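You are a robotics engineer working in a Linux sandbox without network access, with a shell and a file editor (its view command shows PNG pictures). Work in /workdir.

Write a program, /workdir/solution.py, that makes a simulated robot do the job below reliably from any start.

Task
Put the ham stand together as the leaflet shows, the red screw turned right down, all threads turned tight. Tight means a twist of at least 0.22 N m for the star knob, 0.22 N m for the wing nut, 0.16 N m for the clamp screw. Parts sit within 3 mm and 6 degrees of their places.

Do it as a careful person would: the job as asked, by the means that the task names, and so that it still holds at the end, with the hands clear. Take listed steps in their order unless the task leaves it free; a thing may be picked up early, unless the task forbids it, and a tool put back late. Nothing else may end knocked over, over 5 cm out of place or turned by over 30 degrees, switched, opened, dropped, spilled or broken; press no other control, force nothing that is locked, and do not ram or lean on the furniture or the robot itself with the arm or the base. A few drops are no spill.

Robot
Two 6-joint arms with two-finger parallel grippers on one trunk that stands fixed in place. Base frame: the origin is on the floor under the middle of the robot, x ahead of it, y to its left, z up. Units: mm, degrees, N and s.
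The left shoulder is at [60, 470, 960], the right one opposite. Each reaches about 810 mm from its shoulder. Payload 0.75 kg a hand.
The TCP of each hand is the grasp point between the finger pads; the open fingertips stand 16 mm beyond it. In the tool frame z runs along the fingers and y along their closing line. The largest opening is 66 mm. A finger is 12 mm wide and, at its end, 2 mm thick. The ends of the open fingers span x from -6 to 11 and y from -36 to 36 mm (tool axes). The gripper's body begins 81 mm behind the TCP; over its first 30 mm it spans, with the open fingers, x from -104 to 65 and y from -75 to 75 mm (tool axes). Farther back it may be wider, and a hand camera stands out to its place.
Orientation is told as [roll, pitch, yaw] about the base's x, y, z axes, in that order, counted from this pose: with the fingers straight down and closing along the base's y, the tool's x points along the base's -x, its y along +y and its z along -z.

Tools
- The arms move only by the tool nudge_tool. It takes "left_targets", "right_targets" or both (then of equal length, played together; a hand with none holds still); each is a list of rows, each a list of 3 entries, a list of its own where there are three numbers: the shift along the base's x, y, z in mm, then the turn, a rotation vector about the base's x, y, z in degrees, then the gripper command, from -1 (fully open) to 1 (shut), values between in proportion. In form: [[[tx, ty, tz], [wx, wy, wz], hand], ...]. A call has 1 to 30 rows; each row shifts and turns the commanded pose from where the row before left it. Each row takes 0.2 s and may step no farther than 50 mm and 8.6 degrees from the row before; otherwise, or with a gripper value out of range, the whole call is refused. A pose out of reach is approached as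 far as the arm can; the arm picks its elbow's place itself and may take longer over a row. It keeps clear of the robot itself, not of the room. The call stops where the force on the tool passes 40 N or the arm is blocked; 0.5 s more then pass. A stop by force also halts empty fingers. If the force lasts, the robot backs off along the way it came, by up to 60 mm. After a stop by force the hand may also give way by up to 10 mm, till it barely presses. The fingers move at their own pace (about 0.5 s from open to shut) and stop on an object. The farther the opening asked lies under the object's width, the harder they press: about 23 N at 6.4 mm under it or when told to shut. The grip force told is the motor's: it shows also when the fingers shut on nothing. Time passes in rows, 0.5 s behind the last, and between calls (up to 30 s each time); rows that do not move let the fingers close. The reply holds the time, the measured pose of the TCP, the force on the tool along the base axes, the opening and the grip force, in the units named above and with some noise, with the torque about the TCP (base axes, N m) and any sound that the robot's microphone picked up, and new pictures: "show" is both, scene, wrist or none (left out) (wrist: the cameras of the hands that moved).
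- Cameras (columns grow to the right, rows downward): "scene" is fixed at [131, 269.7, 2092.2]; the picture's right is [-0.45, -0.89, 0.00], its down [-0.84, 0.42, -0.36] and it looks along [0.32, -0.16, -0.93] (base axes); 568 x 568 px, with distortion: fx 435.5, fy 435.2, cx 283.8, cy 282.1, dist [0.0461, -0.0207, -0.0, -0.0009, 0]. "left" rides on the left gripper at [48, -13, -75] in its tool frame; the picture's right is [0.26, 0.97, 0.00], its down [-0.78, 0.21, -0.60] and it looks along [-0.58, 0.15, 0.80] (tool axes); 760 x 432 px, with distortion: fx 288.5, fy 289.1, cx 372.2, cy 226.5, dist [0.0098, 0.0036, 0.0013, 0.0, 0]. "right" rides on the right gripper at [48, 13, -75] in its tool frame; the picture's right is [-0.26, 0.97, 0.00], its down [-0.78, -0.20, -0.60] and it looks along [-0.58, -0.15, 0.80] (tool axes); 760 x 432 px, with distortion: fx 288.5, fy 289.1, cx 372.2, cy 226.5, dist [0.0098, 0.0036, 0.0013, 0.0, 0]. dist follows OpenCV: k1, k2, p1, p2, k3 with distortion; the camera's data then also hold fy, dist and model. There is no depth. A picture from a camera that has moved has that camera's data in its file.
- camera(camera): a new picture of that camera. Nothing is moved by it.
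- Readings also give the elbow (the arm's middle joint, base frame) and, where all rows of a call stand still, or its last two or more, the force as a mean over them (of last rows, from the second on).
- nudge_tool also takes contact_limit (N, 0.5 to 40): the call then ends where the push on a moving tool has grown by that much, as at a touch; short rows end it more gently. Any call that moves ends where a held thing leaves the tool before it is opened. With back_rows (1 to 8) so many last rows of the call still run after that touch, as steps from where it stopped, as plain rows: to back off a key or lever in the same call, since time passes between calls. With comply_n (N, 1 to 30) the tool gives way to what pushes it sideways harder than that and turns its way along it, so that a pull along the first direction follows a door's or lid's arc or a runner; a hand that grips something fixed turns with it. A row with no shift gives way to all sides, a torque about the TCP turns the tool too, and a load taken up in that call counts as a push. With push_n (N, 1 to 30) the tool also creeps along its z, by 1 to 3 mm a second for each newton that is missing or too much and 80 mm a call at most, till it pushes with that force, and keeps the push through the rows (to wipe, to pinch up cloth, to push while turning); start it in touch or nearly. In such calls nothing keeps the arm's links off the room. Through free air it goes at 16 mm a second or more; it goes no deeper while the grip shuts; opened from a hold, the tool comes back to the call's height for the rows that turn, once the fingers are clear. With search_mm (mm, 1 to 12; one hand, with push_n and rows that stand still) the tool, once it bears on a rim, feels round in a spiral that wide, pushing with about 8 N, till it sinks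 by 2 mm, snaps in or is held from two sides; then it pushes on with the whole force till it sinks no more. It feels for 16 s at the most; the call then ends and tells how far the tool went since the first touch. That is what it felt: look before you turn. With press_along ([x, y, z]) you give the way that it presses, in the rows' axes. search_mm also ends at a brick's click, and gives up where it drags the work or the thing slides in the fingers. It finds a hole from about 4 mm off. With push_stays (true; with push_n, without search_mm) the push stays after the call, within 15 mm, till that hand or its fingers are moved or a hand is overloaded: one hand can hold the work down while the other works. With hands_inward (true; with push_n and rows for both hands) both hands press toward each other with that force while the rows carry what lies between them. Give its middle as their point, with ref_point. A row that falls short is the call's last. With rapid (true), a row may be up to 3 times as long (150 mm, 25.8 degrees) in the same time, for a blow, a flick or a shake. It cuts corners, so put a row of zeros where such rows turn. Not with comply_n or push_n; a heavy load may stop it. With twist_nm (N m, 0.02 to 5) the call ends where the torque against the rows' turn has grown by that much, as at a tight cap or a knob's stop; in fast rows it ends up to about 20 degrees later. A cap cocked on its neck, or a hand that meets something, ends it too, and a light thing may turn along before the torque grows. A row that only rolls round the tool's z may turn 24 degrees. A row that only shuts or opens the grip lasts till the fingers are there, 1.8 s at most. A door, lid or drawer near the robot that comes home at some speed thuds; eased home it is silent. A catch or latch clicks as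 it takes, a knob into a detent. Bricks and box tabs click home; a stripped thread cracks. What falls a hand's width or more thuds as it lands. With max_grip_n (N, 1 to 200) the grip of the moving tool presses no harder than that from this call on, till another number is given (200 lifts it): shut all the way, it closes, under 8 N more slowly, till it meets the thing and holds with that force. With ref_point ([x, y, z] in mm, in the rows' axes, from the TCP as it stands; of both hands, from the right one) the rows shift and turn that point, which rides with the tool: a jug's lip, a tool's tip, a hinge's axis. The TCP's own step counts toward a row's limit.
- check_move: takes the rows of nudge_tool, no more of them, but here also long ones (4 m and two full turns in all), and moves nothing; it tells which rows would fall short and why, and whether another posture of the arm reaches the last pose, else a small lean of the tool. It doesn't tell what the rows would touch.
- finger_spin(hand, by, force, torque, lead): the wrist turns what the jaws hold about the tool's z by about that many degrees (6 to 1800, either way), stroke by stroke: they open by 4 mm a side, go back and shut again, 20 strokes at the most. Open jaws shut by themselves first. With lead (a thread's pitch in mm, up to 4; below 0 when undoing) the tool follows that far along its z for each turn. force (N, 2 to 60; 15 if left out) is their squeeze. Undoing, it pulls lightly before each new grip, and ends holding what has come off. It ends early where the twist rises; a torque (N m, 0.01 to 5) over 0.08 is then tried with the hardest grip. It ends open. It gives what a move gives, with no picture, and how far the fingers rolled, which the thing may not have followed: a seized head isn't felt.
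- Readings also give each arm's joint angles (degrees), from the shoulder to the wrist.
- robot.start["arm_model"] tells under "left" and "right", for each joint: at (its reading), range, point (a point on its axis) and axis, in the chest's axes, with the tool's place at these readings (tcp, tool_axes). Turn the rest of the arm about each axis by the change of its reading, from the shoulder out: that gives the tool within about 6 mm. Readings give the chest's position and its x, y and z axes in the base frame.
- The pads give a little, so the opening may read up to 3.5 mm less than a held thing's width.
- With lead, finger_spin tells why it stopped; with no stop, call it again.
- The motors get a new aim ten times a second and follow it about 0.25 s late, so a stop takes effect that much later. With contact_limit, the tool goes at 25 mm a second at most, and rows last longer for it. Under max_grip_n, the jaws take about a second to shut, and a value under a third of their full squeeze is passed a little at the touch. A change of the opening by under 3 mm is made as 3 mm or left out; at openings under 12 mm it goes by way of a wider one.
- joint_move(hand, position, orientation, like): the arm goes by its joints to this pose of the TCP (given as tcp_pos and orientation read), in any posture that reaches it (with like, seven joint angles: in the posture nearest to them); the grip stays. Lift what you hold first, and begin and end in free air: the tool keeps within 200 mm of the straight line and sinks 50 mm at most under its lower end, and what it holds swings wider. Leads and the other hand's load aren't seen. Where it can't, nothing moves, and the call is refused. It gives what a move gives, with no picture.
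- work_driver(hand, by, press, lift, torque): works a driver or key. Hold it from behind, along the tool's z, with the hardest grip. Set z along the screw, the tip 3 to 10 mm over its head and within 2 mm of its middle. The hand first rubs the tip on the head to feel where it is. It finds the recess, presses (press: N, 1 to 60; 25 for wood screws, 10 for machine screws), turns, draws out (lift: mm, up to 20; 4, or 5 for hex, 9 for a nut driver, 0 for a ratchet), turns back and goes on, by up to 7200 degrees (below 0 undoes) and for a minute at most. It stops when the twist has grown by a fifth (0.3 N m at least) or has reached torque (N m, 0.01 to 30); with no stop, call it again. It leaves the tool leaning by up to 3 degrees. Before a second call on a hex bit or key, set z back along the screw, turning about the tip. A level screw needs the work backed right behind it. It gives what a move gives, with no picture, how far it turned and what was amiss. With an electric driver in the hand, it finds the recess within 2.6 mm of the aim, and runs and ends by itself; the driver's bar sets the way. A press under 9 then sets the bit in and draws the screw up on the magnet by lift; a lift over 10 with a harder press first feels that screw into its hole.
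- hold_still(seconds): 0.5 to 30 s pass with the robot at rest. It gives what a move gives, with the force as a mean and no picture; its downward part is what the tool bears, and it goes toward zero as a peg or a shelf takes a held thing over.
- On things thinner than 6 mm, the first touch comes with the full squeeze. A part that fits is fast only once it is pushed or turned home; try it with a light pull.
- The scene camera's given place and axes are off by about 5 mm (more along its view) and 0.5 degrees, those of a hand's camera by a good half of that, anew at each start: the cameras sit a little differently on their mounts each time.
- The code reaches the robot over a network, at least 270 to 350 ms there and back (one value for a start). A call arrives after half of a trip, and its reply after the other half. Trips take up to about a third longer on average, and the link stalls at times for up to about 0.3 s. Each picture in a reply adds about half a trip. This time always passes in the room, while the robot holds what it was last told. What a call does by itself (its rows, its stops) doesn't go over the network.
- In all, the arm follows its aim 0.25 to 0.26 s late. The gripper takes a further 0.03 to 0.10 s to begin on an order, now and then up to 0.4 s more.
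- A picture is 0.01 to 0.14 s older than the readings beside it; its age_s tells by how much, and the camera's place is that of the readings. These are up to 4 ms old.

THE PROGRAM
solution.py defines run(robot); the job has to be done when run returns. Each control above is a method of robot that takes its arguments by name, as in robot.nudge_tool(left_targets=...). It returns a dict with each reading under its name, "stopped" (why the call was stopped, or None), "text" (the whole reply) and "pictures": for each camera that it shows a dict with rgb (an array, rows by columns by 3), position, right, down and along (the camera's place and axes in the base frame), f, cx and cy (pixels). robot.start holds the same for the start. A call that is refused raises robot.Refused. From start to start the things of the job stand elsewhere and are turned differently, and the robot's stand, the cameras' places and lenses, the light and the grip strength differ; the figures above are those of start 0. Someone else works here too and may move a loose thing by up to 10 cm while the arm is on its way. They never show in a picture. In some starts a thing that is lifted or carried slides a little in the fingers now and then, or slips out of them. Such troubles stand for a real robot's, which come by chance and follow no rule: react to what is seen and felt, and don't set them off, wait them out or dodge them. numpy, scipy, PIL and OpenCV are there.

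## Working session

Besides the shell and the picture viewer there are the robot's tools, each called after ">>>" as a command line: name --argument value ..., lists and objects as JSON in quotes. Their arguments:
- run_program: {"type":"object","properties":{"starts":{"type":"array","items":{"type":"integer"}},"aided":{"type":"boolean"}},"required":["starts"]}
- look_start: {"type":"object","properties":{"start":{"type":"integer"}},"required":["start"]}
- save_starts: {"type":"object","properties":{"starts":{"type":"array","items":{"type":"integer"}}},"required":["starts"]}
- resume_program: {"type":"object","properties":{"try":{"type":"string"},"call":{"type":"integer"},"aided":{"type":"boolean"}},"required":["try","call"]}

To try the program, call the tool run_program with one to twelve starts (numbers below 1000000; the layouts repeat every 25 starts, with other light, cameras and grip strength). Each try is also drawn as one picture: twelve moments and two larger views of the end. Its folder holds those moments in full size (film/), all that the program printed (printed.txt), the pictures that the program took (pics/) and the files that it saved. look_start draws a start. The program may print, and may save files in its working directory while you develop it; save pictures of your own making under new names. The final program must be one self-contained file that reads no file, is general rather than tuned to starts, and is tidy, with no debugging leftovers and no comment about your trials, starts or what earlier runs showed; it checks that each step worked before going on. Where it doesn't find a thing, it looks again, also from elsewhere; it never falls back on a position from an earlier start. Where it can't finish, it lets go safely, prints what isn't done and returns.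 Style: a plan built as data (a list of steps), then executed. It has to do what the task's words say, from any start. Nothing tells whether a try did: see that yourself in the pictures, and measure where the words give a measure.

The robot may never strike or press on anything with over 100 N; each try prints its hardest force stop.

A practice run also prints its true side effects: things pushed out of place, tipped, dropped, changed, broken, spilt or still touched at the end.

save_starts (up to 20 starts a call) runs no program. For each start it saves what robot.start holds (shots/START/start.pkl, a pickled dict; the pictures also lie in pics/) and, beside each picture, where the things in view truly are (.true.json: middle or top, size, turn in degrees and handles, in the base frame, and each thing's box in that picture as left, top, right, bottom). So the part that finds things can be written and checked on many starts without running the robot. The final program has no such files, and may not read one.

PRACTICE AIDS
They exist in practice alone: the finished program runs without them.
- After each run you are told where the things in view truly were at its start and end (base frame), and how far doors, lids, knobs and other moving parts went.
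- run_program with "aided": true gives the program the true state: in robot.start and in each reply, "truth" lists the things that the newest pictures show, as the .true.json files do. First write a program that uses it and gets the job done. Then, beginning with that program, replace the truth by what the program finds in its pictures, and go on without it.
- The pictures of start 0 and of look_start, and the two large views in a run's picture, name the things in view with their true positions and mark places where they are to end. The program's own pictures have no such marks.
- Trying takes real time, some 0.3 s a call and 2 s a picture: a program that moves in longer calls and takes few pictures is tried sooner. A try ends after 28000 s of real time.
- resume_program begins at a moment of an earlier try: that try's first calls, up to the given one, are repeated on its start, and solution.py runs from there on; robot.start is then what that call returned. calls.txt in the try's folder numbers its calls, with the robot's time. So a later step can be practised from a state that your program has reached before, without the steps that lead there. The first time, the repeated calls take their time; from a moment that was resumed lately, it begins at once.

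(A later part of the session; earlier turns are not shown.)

View /workdir/view/a.png

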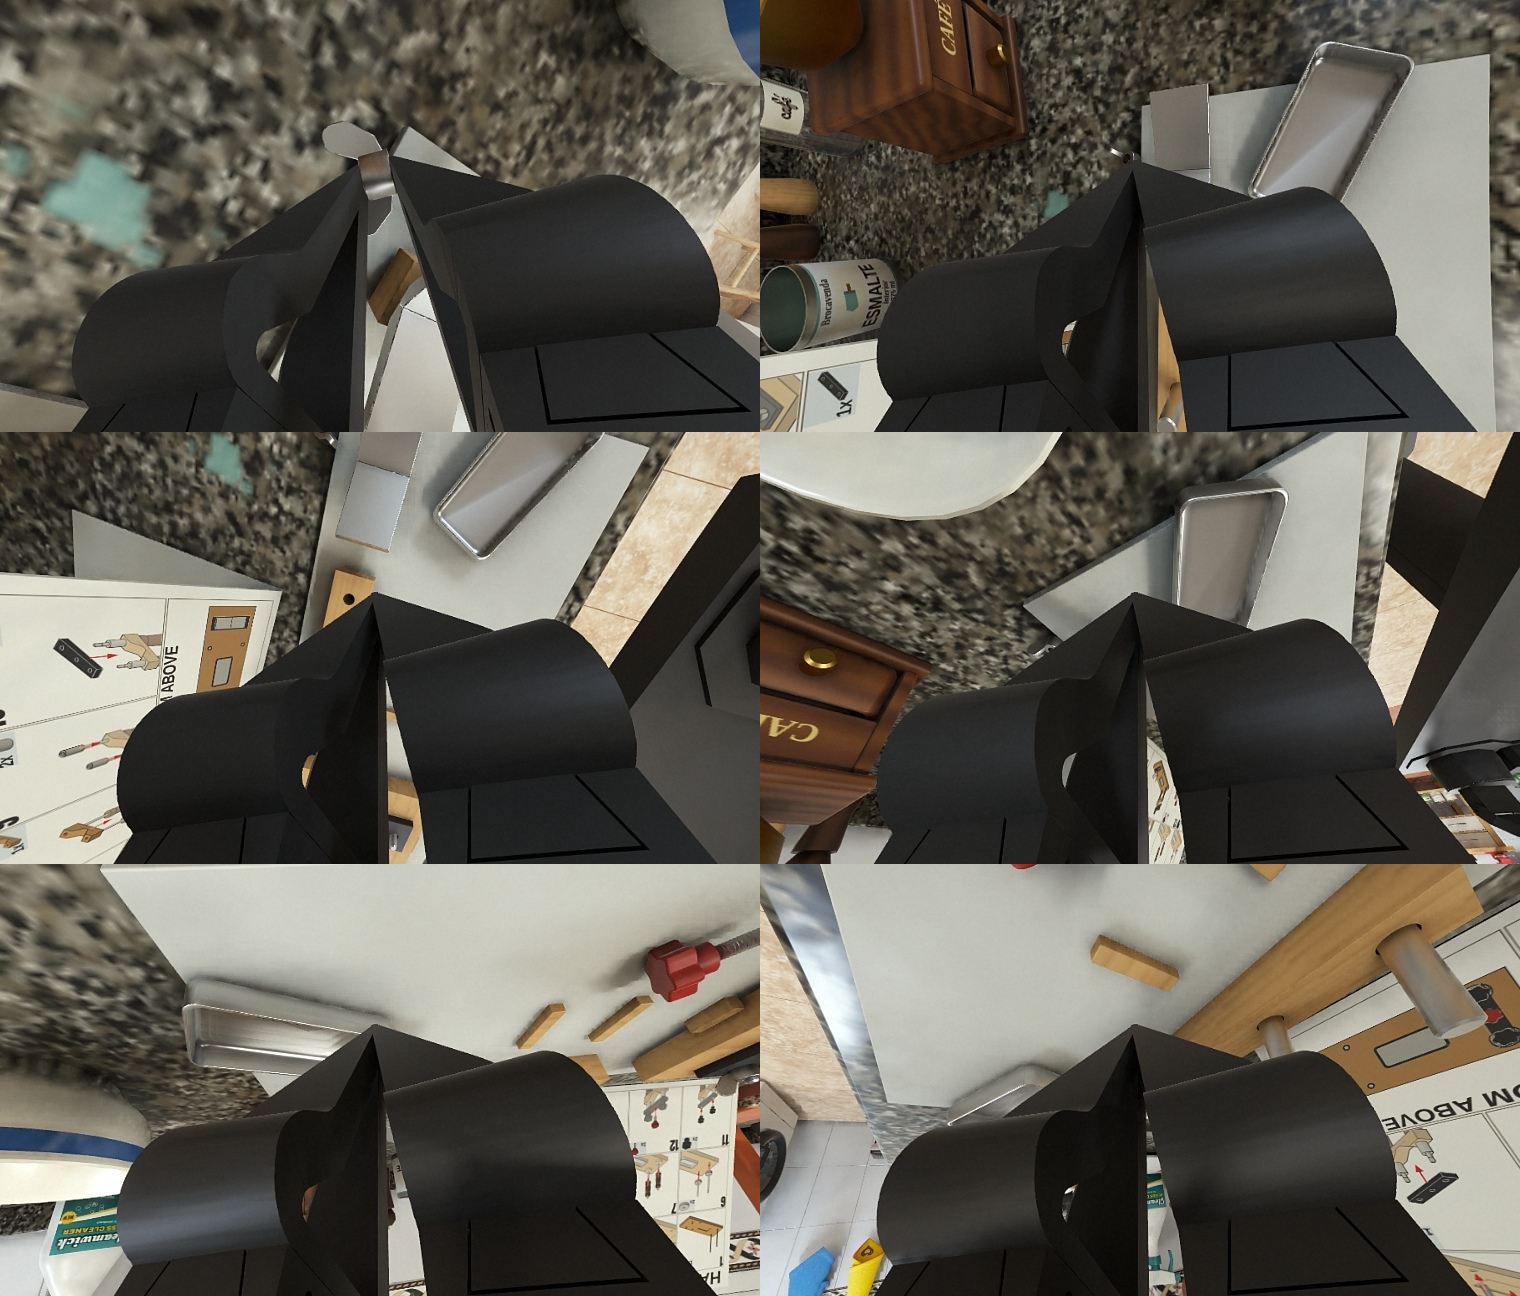

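```bash
cd /workdir && cat la.log lb.log; for s in 13 21 3 17; do echo "== $s"; awk '/STEP 15/,0' runs/023_start$s/log.txt | grep -E "STEP|turning|stroke|confirm|blocked|!|enter" | sed 's/  */ /g; s/stopped t hand): the torqu/ST/' | cut -c1-135; done
```

```text
023_start22 45
023_start18 27
023_start13 44
023_start20 56
023_start10 41
== 13
[528 1139] STEP 15 far star knob
[553 1190] enter True calls 9 tilt 60 off (-0.6 0.8 -6.0|1 0 0) F [ 4.9 -4.7 1.9]
[562 1208] confirm v151 True 0.65/0.83 (0.8 0.2 7.1|-1 -1 157) truth+0.1-0.6+0.5 tilt 0/0
[563 1210] turning left tilt [51. 48. 48. 55.] slant [0. 0. 0. 0.] elbow [26. 52. 51. 28.] span 90.00 h 7.1 to 0.0
[583 1263] stroke 0 to 90 False open 32.50 M -0.03 F [-7.6 1.8 -0.3] [-0. 0.8 -3.7] [-0.5 -0.2 -4.1] 
[586 1272] stroke 0 to 90 False open 28.40 M -0.03 F [-5.3 2.2 0.9] [ 0.4 -0.2 5.6] [-0.5 -1.3 5.2] 
[596 1306] stroke 0 to 90 False open 28.40 M 0.02 F [-6.2 0.2 -0.9] [ 0.9 -0.5 -3.5] [-0.2 -1.2 -3.9] 
[612 1340] stroke 0 to 90 False open 32.50 M -0.08 F [-3.9 1.3 1.2] [0.2 0.4 7.4] [-0.5 -0.2 7. ] 
[615 1350] stroke 0 to 90 False open 28.40 M 0.23 F [-6.1 2.1 0.3] [ 0.6 0.7 -1.1] [-0.4 -1. -1.5] 
[640 1435] stroke 0 to 84 True open 28.40 M -0.16 F [ 4. -0.7 3.6] [-0.3 0. -1.7] [-0.1 -0.4 -1.2] ST
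[641 1437] stroke slow 0 to 87 True open 28.40 M 0.36 F [-9. 3. 0.8] [-0.1 -0.4 -1.2] [-0.2 -0.4 -1.1] 
[644 1444] stroke 0 to 3 True open 31.30 M -0.24 F [ 1. 1.7 -0.1] [-0.7 -0.2 -1.7] [ 0.5 -0.1 0.2] stopped hand): the torque
[645 1450] stroke slow 0 to 31 False open 28.40 M 0.21 F [ 5.3 -5.6 4.5] [ 0.5 -0.1 0.2] [ 1. -0.5 -1.1] 
[649 1456] stroke 0 to -0 True open 32.50 M -0.27 F [-2.6 4.7 -1.6] [ 0.3 -0.5 -1.8] [ 0.5 -0.2 -2.2] stopped hand): the torque
[650 1462] stroke slow 0 to 29 False open 28.40 M 0.10 F [ 6.8 -6.1 3.1] [ 0.5 -0.2 -2.2] [ 1.8 -0.8 -2.6] 
[654 1469] stroke 0 to 2 True open 32.20 M -0.01 F [-0.3 3.4 0.6] [ 0.5 0. -3.3] [ 1. 0.1 -3.5] stopped hand): the torque
[655 1470] stroke slow 0 to 2 True open 32.20 M -0.21 F [-1.8 2.9 0.1] [ 1. 0.1 -3.5] [ 1. 0.2 -3.6] stopped hand): the torque
[664 1482] stroke 0 to 32 True open 28.40 M -0.23 F [-0.8 3.1 -0.5] [ 0.1 -0.5 4.5] [-4.1 1.4 5.1] stopped hand): the torque
[665 1488] stroke slow 0 to 60 True open 31.90 M 0.39 F [-4.1 1.1 0.1] [-4.1 1.4 5.1] [ 1.3 -1.2 4.5] 
[669 1495] stroke 0 to 1 True open 32.20 M -0.11 F [-2.9 6. -3.8] [ 0.4 -0.2 -0.9] [ 0.4 -0.2 -2.1] stopped hand): the torque
[670 1501] stroke slow 0 to 31 False open 29.90 M 0.01 F [ 6.8 -6.3 0.8] [ 0.4 -0.2 -2.1] [ 2.3 -1.4 -1.8] 
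[673 1506] stroke 0 to 0 True open 32.20 M 0.06 F [-2.3 5.4 -4.1] [ 0.1 -0.7 -1.9] [ 0.6 -0.1 -1.7] stopped hand): the torque
[674 1512] stroke slow 0 to 29 False open 30.70 M -0.02 F [ 7. -6.1 3. ] [ 0.6 -0.1 -1.7] [ 1.2 -0.8 -1.8] 
[677 1517] stroke 0 to 0 True open 31.90 M 0.03 F [-3.3 3.7 -4. ] [ 0.2 0.2 -0. ] [1.3 0.2 0.4] stopped hand): the torque
[678 1524] stroke slow 0 to 29 False open 31.00 M 0.03 F [ 2.4 -3.9 3.8] [1.3 0.2 0.4] [-0.1 -0.1 -0.6] 
[681 1528] stroke 0 to 0 True open 31.90 M -0.02 F [-3. 3.8 -0.4] [ 0.7 0.2 -0. ] [ 0.6 0. -0.2] stopped hand): the torque
[682 1534] stroke slow 0 to 29 False open 31.00 M 0.00 F [ 2.8 -3.8 3.6] [ 0.6 0. -0.2] [ 0.2 -0. -1. ] 
[690 1545] stroke 0 to 1 True open 32.20 M 0.01 F [-2.6 4.2 -2.4] [-0.5 0.2 -1.5] [ 0.1 -0.1 -2.4] stopped hand): the torque
[691 1551] stroke slow 0 to 30 False open 30.70 M 0.07 F [ 7.4 -7.7 3.4] [ 0.1 -0.1 -2.4] [ 1.9 -0.9 -2.6] 
[694 1557] stroke 0 to 0 True open 31.60 M 0.11 F [-1.9 3.9 -3.4] [ 0.5 -0.1 -0.6] [ 0.6 0. -0.6] stopped hand): the torque
[695 1563] stroke slow 0 to 29 False open 31.30 M 0.04 F [ 3.8 -3.8 3. ] [ 0.6 0. -0.6] [ 0.1 -0.2 -1.3] 
[698 1568] stroke 0 to 1 True open 31.60 M 0.03 F [-2.4 4.5 -2.3] [ 0.7 -0.3 -0.7] [ 1.1 0. -0.7] stopped hand): the torque
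[699 1577] stroke slow 0 to 30 False open 31.30 M 0.07 F [ 2.4 -3.7 3.9] [ 1.1 0. -0.7] [ 0.1 -0.1 -1.7] 
[703 1584] stroke 0 to 1 True open 31.60 M 0.07 F [-1.4 3.9 -3.3] [ 0.1 0.4 -0.2] [-0.1 0.2 -0.4] stopped hand): the torque
[704 1590] stroke slow 0 to 30 False open 31.30 M 0.11 F [ 2.9 -4.5 2.3] [-0.1 0.2 -0.4] [ 0.5 -0.1 -0.9] 
[707 1594] stroke 0 to -0 True open 31.30 M -0.05 F [-1.7 4.9 -0.2] [-0.3 -0.7 -1.5] [ 0.6 -0. -1.3] stopped hand): the torque
[708 1597] stroke slow 0 to 2 True open 31.30 M -0.02 F [-3.2 4.8 -2. ] [ 0.6 -0. -1.3] [ 0.7 -0.1 -1.4] stopped hand): the torque
[711 1601] stroke 0 to 1 True open 31.30 M -0.07 F [-2.6 4.3 -2.9] [-0.7 -0.3 -1.7] [-0.4 0. -1.1] stopped hand): the torque
[712 1610] stroke slow 0 to 30 False open 31.60 M 0.24 F [ 2.5 -3.2 2.3] [-0.4 0. -1.1] [ 0.3 -0.2 -1.6] 
[715 1615] stroke 0 to 0 True open 31.00 M 0.01 F [-2.6 4.2 -0.9] [0. 0.4 0.2] [0.5 0.2 0.2] stopped hand): the torque
[716 1621] stroke slow 0 to 29 False open 31.90 M 0.20 F [ 3.4 -3.5 3.4] [0.5 0.2 0.2] [-0.1 -0.1 -0.6] 
[719 1626] stroke 0 to 0 True open 30.40 M 0.07 F [-1.9 2.9 -1.4] [0.4 0.1 0.3] [2.2 0.7 0.6] stopped hand): the torque
[720 1632] stroke slow 0 to 29 True open 29.90 M 0.44 F [ 12.4 -11.2 5.5] [2.2 0.7 0.6] [ 1.2 -3.7 4.3] 
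[724 1638] stroke 0 to 0 True open 30.20 M 0.09 F [-2.5 4.6 -1.3] [-0.1 0.1 2.7] [1. 0.1 3. ] stopped hand): the torque
[725 1644] stroke slow 0 to 30 True open 30.20 M 0.36 F [ 13.1 -11.6 4.6] [1. 0.1 3. ] [ 2.9 -3.4 4.9] 
[733 1656] confirm v165 True 0.70/0.90 (-0.8 -1.1 -0.2|-0 0 17) truth-0.4-1.9-0.2 tilt 0/0
[734 1658] STEP 16 near star knob
[768 1708] enter True calls 5 tilt 53 off (-0.2 0.1 -5.3|-1 0 1) F [ 2.4 -5.4 2.8]
[777 1723] confirm v174 True 0.68/0.88 (0.6 -0.1 5.9|1 1 -105) truth+0.7-0.7+0.6 tilt 0/0
[778 1725] turning left tilt [40. 40. 40. 40. 47.] slant [0. 0. 0. 0. 0.] elbow [40. 64. 70. 60. 38.] span 120.00 h 5.9 to 0.0
[803 1824] stroke 0 to 119 False open 28.40 M 0.20 F [-6.6 1.8 1.2] [0.4 0.3 0.3] [-0.8 -1.2 0.2] 
[807 1843] stroke 0 to 119 False open 28.40 M 0.17 F [-6.1 1.7 0.3] [ 0.4 0.2 -0.2] [-0.7 -0.9 -0.3] 
[822 1903] stroke 0 to 32 True open 28.40 M -0.16 F [1.4 0.9 0.1] [-0.7 0.1 0. ] [-0.5 -0.3 0.3] stopped hand): the torque
[823 1910] stroke slow 0 to 60 True open 29.30 M 0.53 F [-4.4 2.2 0.5] [-0.5 -0.3 0.3] [-0.2 -0.5 -0.1] 
[826 1915] stroke 0 to 0 True open 29.30 M -0.06 F [ 0.1 3.4 -1.7] [-0.2 0.7 -1.7] [ 2.7 1.3 -1.2] stopped hand): the torque
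[827 1923] stroke slow 0 to 29 True open 29.90 M 0.38 F [ 9.2 -9.2 2.4] [ 2.7 1.3 -1.2] [ 1.2 -2.7 -0.5] 
[835 1935] confirm v181 True 0.69/0.89 (0.3 -0.9 -0.4|-3 -2 -41) truth-0.3-0.4-0.0 tilt 0/0
[836 1937] STEP 17 red clamp screw
[850 1975] ! red clamp screw: a pin beside it seems to have been moved
[866 2013] ! red clamp screw: a cradle beside it seems to have been moved
[926 2128] enter True calls 11 tilt 52 off (1.0 -0.0 -10.4|-1 -0 0) F [-1.2 1.7 -1.1]
[935 2141] confirm v206 True 0.86/0.88 (-0.2 -0.2 7.1|-0 1 56) 
[936 2144] turning left tilt [47. 36. 32.] slant [0. 0. 0.] elbow [32. 44. 40.] span 67.50 h 7.1 to 4.0
[946 2171] stroke 0 to 67 False open 24.90 M 0.06 F [-3.3 0.2 0.7] [ 0.4 -0.5 5. ] [ 0.4 -1.3 5.2] 
[975 2255] turning left tilt [47. 37.] slant [0. 0.] elbow [34. 48.] span 52.50 h 4.0 to 0.0
[985 2273] stroke 0 to 53 False open 24.90 M -0.10 F [ 7.4 -6.2 3.5] [ 0.6 -0.5 4. ] [ 0.8 -1.4 3.6] 
[988 2282] stroke 0 to 53 False open 24.90 M -0.11 F [ 4. -4.3 5.3] [0.2 0.9 3.4] [ 0.4 -1. 2.9] 
[1037 2421] stroke 0 to 32 True open 24.90 M -0.20 F [ 0.5 1.5 -0.2] [-0.1 -1. -0.7] [ 0.4 -1. 0.1] stopped hand): the torque
[1038 2425] stroke slow 0 to 50 True open 25.20 M 0.51 F [ 4.3 -5.3 3.8] [ 0.4 -1. 0.1] [-0. -1.1 -0.1] 
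[1042 2432] stroke 0 to -0 True open 27.30 M -0.01 F [-3.2 3.5 0. ] [0.1 0.1 0.7] [ 0.4 -0.1 0.8] stopped hand): the torque
[1043 2440] stroke slow 0 to 30 False open 27.80 M 0.10 F [ 1.2 -3.4 3.2] [ 0.4 -0.1 0.8] [-0.9 -0.7 -0.4] 
[1047 2445] stroke 0 to 0 True open 27.30 M -0.00 F [-1.9 4.8 -3.6] [ 0.5 0.3 -0.5] [ 0.8 0.3 -0.4] stopped hand): the torque
[1048 2452] stroke slow 0 to 29 False open 27.80 M 0.20 F [ 3. -4.4 3.1] [ 0.8 0.3 -0.4] [-0.7 -0.7 -1.6] 
[1051 2456] stroke 0 to 0 True open 27.30 M 0.03 F [-2.5 4. 0.2] [ 0.9 0.2 -2. ] [ 1. 0.4 -1.3] stopped hand): the torque
[1052 2463] stroke slow 0 to 29 False open 27.80 M 0.22 F [ 3.3 -5.6 1.9] [ 1. 0.4 -1.3] [-1.1 -0.5 -2.3] 
[1056 2469] stroke 0 to 1 True open 27.30 M 0.03 F [-2.3 3.8 -4. ] [ 0.1 0.1 -1.2] [ 0.3 0.2 -1.3] stopped hand): the torque
[1057 2471] stroke slow 0 to 2 True open 27.50 M 0.01 F [-1.7 4.2 -3.7] [ 0.3 0.2 -1.3] [ 0.4 0.2 -1.4] stopped hand): the torque
[1060 2475] stroke 0 to 1 True open 27.50 M 0.02 F [-1.9 3.8 0. ] [-0.8 -0.7 -1.4] [-0.5 -0. -1.1] stopped hand): the torque
[1061 2476] stroke slow 0 to 1 True open 27.30 M 0.03 F [-2.6 3.8 -0.7] [-0.5 -0. -1.1] [-0.5 -0. -1.1] stopped hand): the torque
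[1069 2488] confirm v219 True 0.81/0.85 (0.4 -0.1 -0.2|0 0 88) 
== 21
[494 987] STEP 15 far star knob
[524 1042] enter True calls 10 tilt 60 off (-0.3 0.5 -4.6|-1 0 -1) F [ 2.9 -0.9 0.2]
[533 1060] confirm v124 True 0.73/0.87 (-0.0 0.7 6.7|1 -1 86) truth+0.0+0.0+0.8 tilt 0/0
[534 1062] turning left tilt [51. 48. 48. 48.] slant [0. 0. 0. 0.] elbow [27. 59. 65. 50.] span 105.00 h 6.7 to 0.0
[538 1074] stroke 0 to 105 False open 28.30 M -0.11 F [-10.7 3.2 -8.2] [-0. -0.1 -4. ] [ 0.1 -0.9 -4.2] 
[540 1082] stroke 0 to 104 False open 31.00 M 0.24 F [-6.4 1.4 0.1] [-0.2 -0.2 4.5] [0. 0.2 5.2] 
[569 1157] stroke 0 to 105 False open 28.40 M 0.07 F [-3.7 -0.5 -0.4] [ 0.2 -0.3 3.4] [ 0.3 -1.7 2.9] 
[589 1234] stroke 0 to 104 False open 31.00 M 0.19 F [-6.2 1.4 -0.7] [ 0.3 0.1 -0.3] [0.3 0.2 0.4] 
[596 1259] stroke 0 to 41 True open 30.20 M 0.23 F [0.6 0.1 0.8] [-0.1 0.1 1.1] [-0.5 0.6 0.9] stopped hand): the torque
[597 1269] stroke slow 0 to 71 True open 31.70 M 0.43 F [-2.8 0.7 -0.2] [-0.5 0.6 0.9] [ 1.4 -0.4 1. ] 
[601 1275] stroke 0 to 1 True open 29.50 M 0.13 F [-1.4 3.3 -2.3] [ 0.6 -0.3 -0.5] [ 1.4 0.8 -0.3] stopped hand): the torque
[602 1281] stroke slow 0 to 29 True open 31.30 M 0.47 F [12.2 -8.7 4. ] [ 1.4 0.8 -0.3] [ 3.3 -0.1 1.6] 
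[610 1293] confirm v132 True 0.76/0.88 (1.1 0.5 -0.2|-2 -3 84) truth-0.9-0.2-0.3 tilt 0/0
[611 1295] STEP 16 near star knob
[635 1336] enter True calls 9 tilt 38 off (0.7 -0.3 -4.1|-0 -1 -0) F [ 3.5 -4.4 1.6]
[644 1352] confirm v141 True 0.79/0.91 (0.7 -0.2 6.9|0 0 -103) truth+0.2-0.1-0.4 tilt 0/0
[645 1354] turning left tilt [36. 36. 36. 36. 36.] slant [0. 0. 0. 0. 0.] elbow [40. 64. 73. 70. 54.] span 135.00 h 6.9 to 0.0
[658 1405] stroke 0 to 134 False open 31.10 M 0.20 F [-3.3 0.7 -0.7] [0.3 0.1 0.3] [-0.6 -1.4 0.6] 
[682 1519] stroke 0 to 121 True open 31.10 M -0.15 F [ 2.7 -0.1 6.4] [-0.5 0.1 -0.1] [-0.8 -1.2 -0.2] ST
[683 1522] stroke slow 0 to 132 True open 31.10 M 0.68 F [-6.6 1.2 0.1] [-0.8 -1.2 -0.2] [-0.5 -0.8 -0.1] 
[688 1532] stroke 0 to 0 True open 28.40 M -0.12 F [-1.9 5.1 -5.3] [-0.5 0.6 -1.6] [-0.5 -0.6 -2. ] stopped hand): the torque
[689 1539] stroke slow 0 to 28 True open 30.20 M 0.74 F [ 4.3 -5.9 2.5] [-0.5 -0.6 -2. ] [ 2.3 -0.2 -2.3] 
[697 1551] confirm v147 True 0.52/0.90 (0.7 0.6 -0.2|2 -1 -45) truth+0.3-0.2-0.4 tilt 0/0
[698 1553] STEP 17 red clamp screw
[722 1611] ! red clamp screw: a nut beside it seems to have been moved
[782 1745] enter True calls 9 tilt 44 off (-0.6 0.6 -6.4|1 0 0) F [ 4.1 -4.6 2.2]
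[791 1759] confirm v172 True 0.89/0.91 (0.0 0.8 8.1|0 0 19) 
[792 1761] turning left tilt [40. 31. 28.] slant [0. 0. 0.] elbow [37. 47. 47.] span 82.50 h 8.1 to 4.0
[828 1878] turning left tilt [39. 29. 24.] slant [0. 0. 0.] elbow [36. 46. 39.] span 67.50 h 4.0 to 0.0
[886 2028] stroke 0 to 52 True open 24.80 M -0.22 F [ 3.7 -1.7 5.4] [-0.1 0.5 0.3] [ 0.7 -0.7 0.2] stopped hand): the torque
[887 2029] stroke slow 0 to 53 True open 24.80 M -0.16 F [ 3.1 -2.4 6.5] [ 0.7 -0.7 0.2] [ 0.7 -0.7 0.2] stopped hand): the torque
[892 2037] stroke 0 to 2 True open 25.40 M 0.02 F [-3.1 3.1 -4.1] [-0.5 0.4 -1.3] [-0.9 -0.5 -1.2] stopped hand): the torque
[893 2043] stroke slow 0 to 30 True open 28.40 M 0.44 F [ 8.6 -8.5 3.3] [-0.9 -0.5 -1.2] [ 3.5 -0.7 -1.9] 
[897 2048] stroke 0 to 4 True open 24.80 M -0.12 F [-3.4 3.8 -0.6] [ 0.5 0.1 -0.7] [ 0.6 -0.1 -0.8] stopped hand): the torque
[898 2054] stroke slow 0 to 33 True open 28.40 M 0.38 F [ 4.6 -3.9 -0.4] [ 0.6 -0.1 -0.8] [ 2.8 -0.5 -1.7] 
[901 2059] stroke 0 to 4 True open 24.80 M -0.10 F [-2.7 3.1 -1.7] [-0.8 -0.4 -1.3] [ 0.3 -0.2 -1.6] stopped hand): the torque
[902 2061] stroke slow 0 to 5 True open 24.80 M 0.02 F [-2.1 3.6 -1.2] [ 0.3 -0.2 -1.6] [ 0.4 -0.2 -1.6] stopped hand): the torque
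[910 2072] confirm v184 True 0.84/0.88 (-0.3 -1.1 -0.0|-0 -2 -102) 
== 3
[521 1022] STEP 15 far star knob
[540 1074] enter True calls 2 tilt 53 off (0.7 -0.0 -3.9|0 1 0) F [ 4.1 -2.3 1.9]
[549 1091] confirm v125 True 0.80/0.91 (0.1 -0.1 6.9|-0 -1 79) truth-0.4-0.6+0.4 tilt 0/0
[550 1093] turning left tilt [40. 40. 40. 40. 40.] slant [0. 0. 0. 0. 0.] elbow [43. 67. 73. 66. 42.] span 120.00 h 6.9 to 0.0
[594 1258] stroke 0 to 119 False open 28.50 M 0.21 F [-3.8 0.2 0.5] [0.1 0.6 1.2] [-0.9 -1.3 0.8] 
[597 1269] stroke 0 to 112 True open 28.50 M -0.20 F [2.9 0.3 4.5] [-0.2 -0. -0.3] [-0.4 -1. -0.7] ST
[598 1271] stroke slow 0 to 114 True open 28.50 M -0.21 F [-3.1 0.7 1.1] [-0.4 -1. -0.7] [-0.4 -1. -0.6] stopped hand): the torque
[606 1283] stroke 0 to 4 True open 28.50 M -0.20 F [-2.4 2.5 -0.9] [ 0.5 -0.1 -1.3] [-0.4 -0.3 -1. ] stopped hand): the torque
[607 1292] stroke slow 0 to 32 True open 30.80 M 0.54 F [ 7.2 -5.6 3.3] [-0.4 -0.3 -1. ] [ 2.8 0.2 -1.6] 
[611 1299] stroke 0 to 18 True open 28.50 M -0.11 F [-1. 1.5 -4.1] [ 0.3 -0.1 -2.5] [ 1.3 0.5 -2.5] stopped hand): the torque
[612 1306] stroke slow 0 to 46 True open 31.20 M 0.44 F [11.1 -7.9 3.3] [ 1.3 0.5 -2.5] [ 4.2 -2.1 -1. ] 
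[616 1314] stroke 0 to 20 True open 28.50 M -0.11 F [0. 1.4 0.6] [-0.2 -0. -2.6] [ 0.6 0.4 -2.7] stopped hand): the torque
[617 1315] stroke slow 0 to 20 True open 28.50 M -0.15 F [ 0.8 1.1 -0.5] [ 0.6 0.4 -2.7] [ 0.6 0.4 -2.8] stopped hand): the torque
[625 1326] confirm v134 True 0.76/0.92 (1.3 0.3 -0.9|0 -2 10) truth-0.1+0.2+0.4 tilt 0/0
[626 1328] STEP 16 near star knob
[655 1376] enter True calls 7 tilt 52 off (-0.4 -0.5 -5.3|-0 -0 -0) F [-0.5 1. 2.4]
[664 1391] confirm v143 True 0.58/0.83 (-0.2 -0.7 6.6|-2 -1 -120) truth-0.2-0.8-0.2 tilt 0/0
[665 1393] turning left tilt [16. 16. 16. 16. 16. 16.] slant [0. 0. 0. 0. 0. 0.] elbow [46. 57. 64. 64. 60. 51.] span 157.50 h 6.6 to 0
[686 1488] stroke 0 to 157 False open 30.40 M 0.21 F [-5.1 2.6 -0.4] [0.5 0.4 0.7] [-1. -1.1 -0.2] 
[701 1554] stroke 0 to 15 True open 30.40 M -0.07 F [-2.3 1.4 -0.3] [0.1 0.5 0.3] [0.1 0. 0.4] stopped hand): the torque
[702 1560] stroke slow 0 to 43 True open 32.40 M 0.65 F [10. -8.4 4.6] [0.1 0. 0.4] [ 3.4 -0.1 0.4] 
[705 1566] stroke 0 to 21 True open 28.50 M -0.32 F [-1.5 1.5 -0.3] [-0.6 0.7 -1.2] [-2. -0.8 -1.3] stopped hand): the torque
[706 1573] stroke slow 0 to 49 True open 32.00 M 0.72 F [ 5.9 -6.8 3.6] [-2. -0.8 -1.3] [ 1.9 -0.4 -1.6] 
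[711 1580] stroke 0 to 2 True open 32.80 M -0.51 F [-2.9 2.4 0. ] [ 0.6 0.1 -2.6] [-0.3 -0.5 -2.2] stopped hand): the torque
[712 1582] stroke slow 0 to 2 True open 32.80 M -0.11 F [-0.9 -0.4 -1.1] [-0.3 -0.5 -2.2] [-0.2 -0.4 -2.3] stopped hand): the torque
[720 1594] confirm v150 True 0.61/0.92 (0.4 0.3 -0.5|1 -0 -107) truth+0.1+0.3-0.1 tilt 0/0
[721 1596] STEP 17 red clamp screw
[786 1717] enter True calls 9 tilt 32 off (1.0 0.0 -5.8|-0 -1 -0) F [ 4.7 -3.4 2.8]
[795 1732] confirm v163 True 0.82/0.84 (0.8 -0.2 7.4|-0 0 -115) 
[796 1734] turning left tilt [24. 19. 16. 12.] slant [0. 0. 0. 0.] elbow [39. 49. 51. 42.] span 90.00 h 7.4 to 0.0
[872 1956] stroke 0 to 84 True open 25.00 M -0.33 F [-1. -0.5 0.6] [-0.2 0.1 -2.6] [ 0. 0.5 -2.4] ST
[873 1959] stroke slow 0 to 87 True open 25.00 M 0.33 F [-7. 3.4 -0.7] [ 0. 0.5 -2.4] [ 0.1 0.5 -2.3] 
[876 1966] stroke 0 to 27 True open 25.00 M -0.33 F [0.4 0.1 0. ] [ 0.6 0.1 -1.2] [-1.6 -0.1 -0.9] stopped hand): the torque
[877 1969] stroke slow 0 to 32 True open 25.00 M -0.36 F [-1.1 0.8 0.5] [-1.6 -0.1 -0.9] [-1.5 -0. -1. ] stopped hand): the torque
[880 1973] stroke 0 to 3 True open 28.50 M -0.35 F [-2.3 3.6 -0.6] [ 0.1 -0.5 -1.9] [ 0. -0.2 -1.5] stopped hand): the torque
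[881 1981] stroke slow 0 to 31 True open 25.00 M 0.33 F [ 1.6 -3.6 1.8] [ 0. -0.2 -1.5] [-0.6 -0.1 -2.2] 
[884 1986] stroke 0 to 1 True open 28.50 M -0.29 F [-2.5 2.8 -1. ] [-0.2 0.8 -1.2] [-0.1 0.1 -1. ] stopped hand): the torque
[885 1992] stroke slow 0 to 30 False open 25.40 M 0.13 F [ 1.1 -0.7 1. ] [-0.1 0.1 -1. ] [ 0.4 0.2 -1.7] 
[887 1996] stroke 0 to 1 True open 28.50 M -0.24 F [-3.4 2.9 -0.4] [-0.6 -0.4 -1.6] [-0.2 -0.4 -1.6] stopped hand): the torque
[888 1998] stroke slow 0 to 2 True open 28.50 M -0.17 F [-3.3 4. -0.7] [-0.2 -0.4 -1.6] [-0.1 -0.3 -1.7] stopped hand): the torque
[891 2002] stroke 0 to 3 True open 28.50 M -0.29 F [-2.8 3.1 -1.3] [ 0.3 0.5 -1.4] [ 0.5 -0. -1.4] stopped hand): the torque
[892 2008] stroke slow 0 to 30 True open 25.00 M 0.34 F [ 4.4 -4.4 2.9] [ 0.5 -0. -1.4] [-0.8 -0.2 -1.9] 
[895 2013] stroke 0 to 1 True open 28.50 M -0.30 F [-3.2 4. -2.3] [-0.4 0.2 -2.6] [-0.1 -0.4 -2. ] stopped hand): the torque
[896 2014] stroke slow 0 to 2 True open 28.50 M -0.22 F [-3.6 3.5 -1.9] [-0.1 -0.4 -2. ] [-0. -0.3 -2.2] stopped hand): the torque
[904 2026] confirm v175 True 0.98/0.93 (-0.6 -0.7 0.8|-1 -1 -113) 
== 17
[506 1037] STEP 15 far star knob
[534 1088] enter True calls 7 tilt 34 off (-0.6 0.6 -4.3|0 -0 -0) F [ 4.2 -3.6 2.8]
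[543 1102] confirm v131 True 0.87/0.92 (0.5 -0.5 6.5|-2 1 162) truth-0.1+0.5+0.9 tilt 0/0
[544 1104] turning left tilt [32. 32. 32. 32. 32.] slant [0. 0. 0. 0. 0.] elbow [44. 65. 74. 72. 60.] span 142.50 h 6.5 to 0.0
[556 1152] stroke 0 to 141 False open 28.30 M 0.17 F [-4.5 2.4 0.4] [ 0.3 0.7 -0.6] [ 1.2 1.8 -0.1] 
[585 1280] stroke 0 to 69 True open 28.10 M -0.09 F [-1.7 1.3 0.3] [ 0.4 -0.5 0.1] [-0.7 2.3 0.5] ST
[586 1286] stroke slow 0 to 97 True open 28.50 M 0.70 F [-5.6 1.8 0.2] [-0.7 2.3 0.5] [0.5 2.2 0.1] 
[589 1292] stroke 0 to 1 True open 32.50 M -0.43 F [-0.7 3.6 0.4] [-0.3 0.3 -1.6] [ 0.2 0.3 -1.6] stopped hand): the torque
[590 1294] stroke slow 0 to 1 True open 32.50 M 0.12 F [-1. 2.5 -0.1] [ 0.2 0.3 -1.6] [ 0.2 0.1 -1.6] stopped hand): the torque
[598 1305] confirm v137 True 0.75/0.92 (0.3 -0.1 -0.9|-2 -1 123) truth-0.3-0.4+0.2 tilt 0/0
[599 1307] STEP 16 near star knob
[632 1366] enter True calls 13 tilt 31 off (1.2 0.0 -5.8|0 -0 -0) F [-2.7 2.4 3.7]
[641 1380] confirm v146 True 0.75/0.86 (0.5 -0.2 6.6|-2 1 150) truth+0.8+0.4+0.6 tilt 0/0
[642 1382] turning left tilt [8. 8. 8. 8. 8. 8. 8.] slant [0. 0. 0. 0. 0. 0. 0.] elbow [56. 61. 64. 66. 65. 62. 57.] span 180.00 h 6.6 
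[683 1549] stroke 0 to 178 False open 28.30 M 0.22 F [-3.9 3.1 0. ] [0.4 0.7 0.4] [1.3 1.2 0.1] 
[686 1558] stroke 0 to 13 True open 28.30 M -0.34 F [-2.8 2.1 1. ] [-0.6 0.4 0.1] [-0. -0.1 0.4] stopped hand): the torque
[687 1564] stroke slow 0 to 40 True open 28.70 M 0.93 F [ 2.3 -6.5 4.6] [-0. -0.1 0.4] [-0.5 0.5 -0.2] 
[690 1570] stroke 0 to 1 True open 32.30 M -0.35 F [-0.4 1.7 0.9] [-0.7 -0. -0.7] [-0.2 -0.6 -0.7] stopped hand): the torque
[691 1571] stroke slow 0 to 2 True open 32.50 M -0.36 F [-1.9 2.6 -0.2] [-0.2 -0.6 -0.7] [ 0.2 -0.3 -0.6] stopped hand): the torque
[699 1582] confirm v152 True 0.82/0.90 (-0.1 -0.0 -0.8|-1 -0 135) truth+0.2-0.6+0.3 tilt 0/0
[700 1584] STEP 17 red clamp screw
[750 1688] enter True calls 8 tilt 22 off (1.2 -0.3 -3.9|-0 0 0) F [ 4.2 -2.6 2.7]
[759 1706] confirm v165 True 0.88/0.93 (0.4 0.2 7.8|0 -0 -24) 
[760 1708] turning left tilt [12. 12. 12. 12.] slant [0. 0. 0. 0.] elbow [44. 53. 58. 59.] span 105.00 h 7.8 to 0.0
[824 1914] stroke 0 to 90 True open 28.50 M -0.28 F [-0.2 -0.4 3.4] [ 0.1 -0. 0.2] [ 0.2 1.1 -0.2] ST
[825 1918] stroke slow 0 to 102 False open 28.10 M 0.16 F [-2.3 1. 0.1] [ 0.2 1.1 -0.2] [ 0.4 1. -0.2] 
[828 1924] stroke 0 to 6 True open 24.90 M -0.39 F [-2. 2.2 -0.4] [-0.4 0.2 -0.9] [-0.2 -0.4 -0.9] stopped hand): the torque
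[829 1931] stroke slow 0 to 35 True open 27.90 M 0.52 F [-0.7 -2.9 4.8] [-0.2 -0.4 -0.9] [-4.8 -1. -1. ] 
[834 1938] stroke 0 to 10 True open 25.10 M -0.14 F [-1.7 1.9 0.7] [ 0.2 0.1 -2.3] [-0. -0.1 -2.2] stopped hand): the torque
[835 1945] stroke slow 0 to 38 True open 28.70 M 0.51 F [ 0.1 -2.3 3. ] [-0. -0.1 -2.2] [-4.4 -0.2 -2.6] 
[839 1951] stroke 0 to 10 True open 24.90 M -0.29 F [-2.1 2.3 -0.9] [-0.1 -0.2 -3. ] [-1.4 -1.1 -2.5] stopped hand): the torque
[840 1958] stroke slow 0 to 40 False open 14.60 M 0.04 F [-3.1 -0.7 4.3] [-1.4 -1.1 -2.5] [-6.4 -1.6 -1.1] 
[843 1963] stroke 0 to 10 True open 24.90 M -0.28 F [-2. 3.2 -0.7] [ 0. 0.6 -2.8] [-0.9 -0.9 -2.8] stopped hand): the torque
[844 1973] stroke slow 0 to 40 False open 14.20 M -0.41 F [-3.3 0.3 2.2] [-0.9 -0.9 -2.8] [-6.1 -1.3 -1.5] 
[847 1979] stroke 0 to 11 True open 25.10 M -0.21 F [-3. 2.2 -0.8] [ 0.2 -0.4 -2.2] [-1.8 -1. -2.3] stopped hand): the torque
[848 1980] stroke slow 0 to 11 True open 24.90 M -0.03 F [-1.3 0.6 0.1] [-1.8 -1. -2.3] [-1.7 -1.2 -2.2] stopped hand): the torque
[851 1984] stroke 0 to 10 True open 25.10 M -0.19 F [-2.3 1.9 -0.2] [-0.4 -0.4 -1.4] [-1.3 -0.7 -1.6] stopped hand): the torque
[852 1991] stroke slow 0 to 40 True open 0.00 M 0.20 F [-7.4 4.9 0.7] [-1.3 -0.7 -1.6] [-9.8 3.6 0.1] ST
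[857 1998] stroke 0 to 10 True open 24.90 M -0.20 F [-2.9 1.9 0.1] [-0.3 0.4 -0.9] [ 0.8 -1.2 -1. ] stopped hand): the torque
[858 2000] stroke slow 0 to 10 True open 24.90 M -0.13 F [-2.9 3.2 -0.5] [ 0.8 -1.2 -1. ] [ 0.8 -1.2 -1.1] stopped hand): the torque
[866 2014] confirm v177 True 0.90/0.93 (-0.2 -0.5 0.1|-1 0 35) 
```

```bash
cd /workdir && for s in 10 22; do echo "== $s"; awk '/STEP 1 /,/STEP 2 /' runs/023_start$s/log.txt | awk '/enter/,0' | grep -E "STEP|turning|stroke|confirm|blocked|!|enter|thread|let go" | sed 's/  */ /g; s/stopped t hand): the torqu/ST/' | cut -c1-175 | head -48; done; cat tn1.py cj.py
```

```text
== 10
[184 433] enter True calls 3 tilt 25 off (-0.8 1.0 -4.8|0 -0 -0) F [-1.3 -0.4 5.6]
[186 436] let go at (45.7 -146.3 51.7|-2 -0 150) F [-3.5 -5.1 2.4]
[193 449] confirm v64 True 0.88/0.89 (0.1 -0.1 10.4|-1 2 147) truth-165.7-171.5-53.6 tilt 90/0
[194 451] turning right tilt [20. 21. 16. 20. 25. 22. 20.] slant [ 0. -7. -15. -13. 0. 0. 0.] elbow [45. 42. 35. 40. 44. 49. 42.] span 195.00 h 10.4 to 0.0
[195 454] ! stopped in row 9 (right hand): the force on the tool passed its limit at 40 N (the readings are from after the stop); the commanded pose is now the measured one {}
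[195 454] ! far wing nut: stopped in row 9 (right hand): the force on the tool passed its limit at 40 N (the readings are from after the stop); the commanded pose is now the m
[207 482] confirm v70 True 0.46/0.67 (-2.1 1.7 9.6|0 1 147) truth-165.7-171.3-52.9 tilt 90/0
[208 484] turning right tilt [20. 19. 16. 20. 25. 20. 20.] slant [ 0. -7. -15. -13. 0. 0. 0.] elbow [46. 39. 36. 41. 44. 45. 43.] span 195.00 h 9.6 to 0.0
[216 505] stroke 5 to 157 False open 13.90 M 0.02 F [ -9.7 -10.2 -2.2] [ 0.5 0.1 -0.8] [-4.3 0.7 -0.6] 
[224 524] stroke 2 to 51 False open 0.00 M 0.00 F [6. 5.9 3.2] [-0.3 -0.8 1.2] [0.7 2.9 4.2] stopped ht hand): the held
[230 533] blocked 9 [-0.9 -0.5 6.4]
[232 535] thread v71 z 8.8->11.3 yaw -61->-41 0.48/0.79 truth-165.7-171.3-54.7 tilt 90/0
[239 550] stroke 6 to 150 False open 0.00 M -0.01 F [-4.2 -6.1 0.1] [-0.3 1. 4.7] [ 1.8 -1.8 3.5] 
[242 559] thread v72 z 10.8->10.7 yaw 169->141 0.82/0.86 truth-165.7-171.3-54.1 tilt 90/0
[248 569] blocked 6 [ -1.1 0.2 -10.5]
[250 571] thread v73 z 10.7->11.4 yaw 141->140 0.58/0.79 truth-165.7-171.3-54.8 tilt 90/0
[253 578] stroke 6 to 24 False open 0.00 M 0.00 F [5.4 7.4 3.5] [ 0.1 0.2 -0.1] [-0. 0.9 1.9] stopped t hand): the held 
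[262 595] stroke 9 to 127 False open 0.00 M -0.00 F [-4.9 -6.3 -1.3] [-1.4 -0.2 4. ] [-0.3 -2.4 3.7] 
[265 606] blocked 2 [-0.3 -1.2 11.6]
[267 608] thread v74 z 10.9->10.9 yaw -12->-12 0.09/0.42 truth-170.7-171.3-54.2 tilt 90/0
[268 610] blocked 2 [-0.4 1.3 13. ]
[270 612] thread v75 z 10.9->10.9 yaw -12->-12 0.06/0.42 truth-170.7-171.3-54.2 tilt 90/0
[271 615] blocked 2 [-2.4 0.1 11.5]
[273 617] thread v76 z 10.9->10.9 yaw -12->-12 0.09/0.40 truth-170.7-171.3-54.2 tilt 90/0
[274 620] blocked 2 [-2.6 2.3 13.9]
[276 622] thread v77 z 10.9->10.9 yaw -12->-12 0.09/0.43 truth-170.7-171.3-54.2 tilt 90/0
[277 625] blocked 2 [ 0.2 0.2 11.6]
[279 626] thread v78 z 10.9->10.9 yaw -12->-12 0.11/0.41 truth-170.7-171.3-54.2 tilt 90/0
[280 629] blocked 2 [-0.9 0.4 14.1]
[282 631] thread v79 z 10.9->10.9 yaw -12->-12 0.10/0.38 truth-170.7-171.3-54.2 tilt 90/0
[291 646] stroke 2 to 72 True open 4.20 M -0.14 F [-4.6 -3.5 0.4] [ 1.6 -0.5 -0.9] [ 0.1 -7.9 -11.9] stopped ht hand): the torq
[292 652] stroke slow 2 to 99 False open 3.70 M 0.23 F [1.2 0.8 0.3] [ 0.1 -7.9 -11.9] [-4.5 -1.3 -9.5] 
[295 661] stroke 15 to 80 False open 3.10 M 0.09 F [-7.4 -3.6 -3.1] [-0.7 0.4 -0.3] [-14.4 12.5 -1.6] 
[306 683] stroke 2 to 48 False open 0.00 M -0.04 F [4.4 5.6 5.2] [ 0. -2.1 1.9] [-4.2 1.1 4.1] stopped ht hand): the held
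[308 685] thread v80 z 10.1->16.5 yaw 121->-151 0.29/0.70 truth-170.7-171.3-59.9 tilt 90/0
[343 781] ! far wing nut: it is not to be seen on its thread
[347 788] confirm v83 True 0.67/0.85 (0.2 -0.7 10.3|-1 2 -163) truth-170.0-174.0-53.1 tilt 90/0
[348 791] turning right tilt [30. 25. 25. 24. 21. 22. 25.] slant [ 0. 3. 0. 5. 20. 17. 3.] elbow [39. 45. 47. 36. 40. 37. 39.] span 195.00 h 10.3 to 0.0
[354 805] stroke 7 to 73 False open 0.00 M -0.05 F [2. 1.3 2. ] [-0.5 -0.4 1.3] [-0.4 1. 1.3] stopped ht hand): the held
[356 814] blocked 0 [ 3.3 0.8 12.2]
[358 815] thread v84 z 10.1->9.2 yaw 123->173 0.59/0.84 truth-170.0-174.0-52.0 tilt 90/0
[364 826] blocked 10 [ 0.9 -0.4 8.5]
[366 828] thread v85 z 9.2->7.3 yaw 173->170 0.46/0.74 truth-170.0-174.0-50.1 tilt 90/0
[372 837] blocked 11 [ 1.4 -0.3 -9.2]
[374 838] thread v86 z 7.3->6.5 yaw 170->177 0.33/0.66 truth-170.0-174.0-49.3 tilt 90/0
[392 895] stroke 2 to 179 False open 14.10 M 0.07 F [6.1 5. 0.5] [ 1.1 -0.5 -3.8] [-0.8 -0.6 -1.5] 
[400 918] stroke 2 to 179 False open 14.10 M 0.17 F [2.5 0.7 1.3] [-0.1 1.4 -2.9] [-1. -4.8 -2. ] 
[403 927] thread v87 z 4.2->3.0 yaw -120->-126 0.61/0.80 truth-170.0-174.0-45.8 tilt 90/0
== 22
[215 468] enter True calls 9 tilt 22 off (1.5 0.8 -3.7|-0 -1 -0) F [3.9 4.2 0.4]
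[217 471] let go at (45.0 -147.5 54.9|1 -1 177) F [-6.2 -4.6 -0.3]
[228 493] confirm v67 False 0.54/0.77 (6.0 -52.2 -0.3|-16 -115 -117) truth-154.6-35.0-24.6 tilt 90/88
[256 544] let go at (-72.4 -389.1 11.9|33 19 117) F [-1. 0.3 4.7]
[278 585] let go at (-75.9 -389.6 10.7|-0 0 -120) F [-0.2 -0.1 0.3]
[313 641] enter True calls 9 tilt 23 off (-0.6 0.4 -4.5|0 0 0) F [6.1 4.5 2.7]
[315 643] let go at (43.3 -144.9 48.7|-2 -1 178) F [-6.5 -5.2 -1.3]
[322 656] confirm v82 True 0.81/0.87 (0.0 0.0 8.0|-0 2 178) truth-149.0-77.0-42.9 tilt 90/0
[323 658] turning right tilt [21. 18. 21. 27. 28. 25. 25.] slant [ -5. -10. -20. -10. 0. 3. 0.] elbow [42. 31. 37. 30. 43. 48. 46.] span 195.00 h 8.0 to 0.0
[340 697] stroke 2 to 17 False open 0.00 M -0.03 F [-6.8 -4.4 -1.6] [ 1. -0. 5.1] [ 0.8 -2.9 10.3] stopped t hand): the held 
[345 707] stroke 4 to 41 False open 0.00 M -0.06 F [6.1 2.8 4.5] [ 0.2 -0.5 1. ] [ 1.8 -0.5 6. ] stopped t hand): the held 
[356 733] thread v83 z 6.7->6.2 yaw 166->158 0.61/0.81 truth-152.0-76.0-41.1 tilt 90/0
[359 745] stroke 2 to 180 False open 14.00 M 0.01 F [-13. -9.3 0.8] [ 0.2 1. -0.2] [-4.4 0.8 -1.1] 
[368 764] stroke 2 to 18 False open 0.00 M -0.03 F [3.7 2.9 4.1] [0.1 0.3 3.8] [-0.8 0.8 5.4] stopped t hand): the held 
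[375 780] stroke 5 to 157 False open 14.00 M 0.02 F [-2.4 -4.8 -4.1] [ 1.2 -1.2 -5.2] [0. 0.3 2. ] 
[384 810] thread v84 z 4.4->4.8 yaw -17->25 0.64/0.78 truth-152.0-76.0-39.7 tilt 90/0
[391 826] stroke 0 to 195 False open 14.00 M 0.03 F [-5.3 -5.5 -6.4] [-0.1 -0.7 -6.1] [ 0. -0.3 2.3] 
[405 869] stroke 0 to 194 False open 13.90 M 0.02 F [-2.7 -4.9 -1.9] [-0.8 0.7 -2.8] [0.5 0.3 4.5] 
[412 888] stroke 2 to 73 False open 0.00 M -0.02 F [6.5 2.8 4.9] [0. 0.4 0.2] [ 3.8 -1.2 7.9] stopped ht hand): the held
[414 890] thread v85 z 2.5->3.1 yaw 88->-177 0.42/0.80 truth-147.0-76.0-38.0 tilt 90/0
[421 908] stroke 0 to 195 False open 13.90 M 0.00 F [ 0. -0.9 -2.8] [ 0.2 -0.1 -4.5] [3.1 1. 4.2] 
[429 927] stroke 1 to 42 False open 0.00 M -0.04 F [3.8 4.4 2.5] [ 0.5 -0.3 3.3] [ 2.2 -1. 7.7] stopped t hand): the held 
[434 936] stroke 7 to 34 False open 0.00 M -0.01 F [6.5 2.4 5.3] [-0.4 -0.4 -1.2] [ 2.4 -2.2 7.7] stopped t hand): the held 
[441 950] stroke 11 to 100 False open 14.00 M 0.04 F [2.9 2.8 5. ] [1. 0.1 2.8] [ 4.6 2.9 -3.7] stopped ht hand): the held
[444 959] thread v86 z 1.8->1.8 yaw 173->173 0.12/0.39 truth-143.0-75.0-36.7 tilt 90/0
[450 975] stroke 1 to 187 False open 2.90 M 0.02 F [-0.4 -2.1 -0.8] [-0.3 0.8 1. ] [ 5.8 -2.7 5. ] 
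[457 998] stroke 1 to 187 False open 3.10 M 0.03 F [-8.4 -4.8 0.3] [ 0.2 -0.4 0.4] [-5.5 5.2 1.6] 
[465 1014] stroke 2 to 5 True open 4.00 M 0.27 F [4.8 4.1 6.3] [-0.2 0.1 -1.8] [-6.2 5. -1.1] ST
[466 1017] stroke slow 2 to 5 True open 4.00 M 0.35 F [4.8 4.7 5.3] [-6.2 5. -1.1] [-6. 5. -0.8] ST
[473 1033] STEP 2 near wing nut
from lay import *
# feasible (bearing, tilt, slant) map for the far nut: best elbow by bearing for slant limits
for l in eval('[%s]'%sys.argv[1]):
    b=bench_at(l,2); st=PLAN[1]; st.part.pose=shifted(st.seat,7.5*EZ); T=WingNut(b,st); arm=b.arms[1]
    leans=box(range(-60,61,5),range(-25,26,5),(0,))[:,:2]; B=np.arange(0,360,15)
    holds=T.holds_at(B[:,None],leans); room=b.room(st.part)
    low,high=(T.placed(up+T.give)@holds.reshape(-1,4,4) for up in (0,7.5))
    risk=room.risk_along(arm,[low,high,backed(high,34)],T.opening).reshape(holds.shape[:2])
    el=np.minimum(arm.solve(low)[:,2],arm.solve(backed(high,34))[:,2]).reshape(risk.shape); el[~(risk<12)]=0
    print('layout',l,LAY[l]['W'][:2].astype(int))
    for sl in (0,10,25):
        e=el*(abs(leans[:,1])<=sl); k=e.argmax(1)
        print('  sl%2d'%sl,' '.join('%2.0f/%-3.0f'%(e[i,j],leans[j,0]) if e[i,j] else '  .   ' for i,j in enumerate(k)))
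from dev import *
R=rec(sys.argv[1]); a,b=map(int,sys.argv[2:4])
for n,name,k,r in R['log']:
    if a<=n<=b and name!='camera':
        h='right' if 'right_targets' in k else 'left'; rows=k[h+'_targets']
        q=np.array(r[h+'_joint angles'])
        print(n,len(rows),np.sum([x[0] for x in rows],0).round(1),'->',(np.array(r[h+'_tcp_pos'])-R['WB']).round(1),q[[0,1,3,4,5,6]],'F',r[h+'_ft_force'],r[h+'_opening'],r['stopped'] and r['stopped'][:20] or '', r['clock'])
        if len(sys.argv)>4 and n==int(sys.argv[4]):
            for x in rows: print('     ',np.round(x[0],1),np.round(x[1],1))
            print(r['text'][:900])
```

```bash
cd /workdir && sleep 45; cat la.log lb.log; export OPENBLAS_NUM_THREADS=1; rm -f view/*.png; D=190 EV=3 Z=1.2 python v5.py pin 23.22 23.10 23.18 23.20
```

```text
023_start22 45
023_start18 27
023_start13 44
023_start21 32
023_start20 56
023_start10 41
023_start3 33
023_start17 32
113
```

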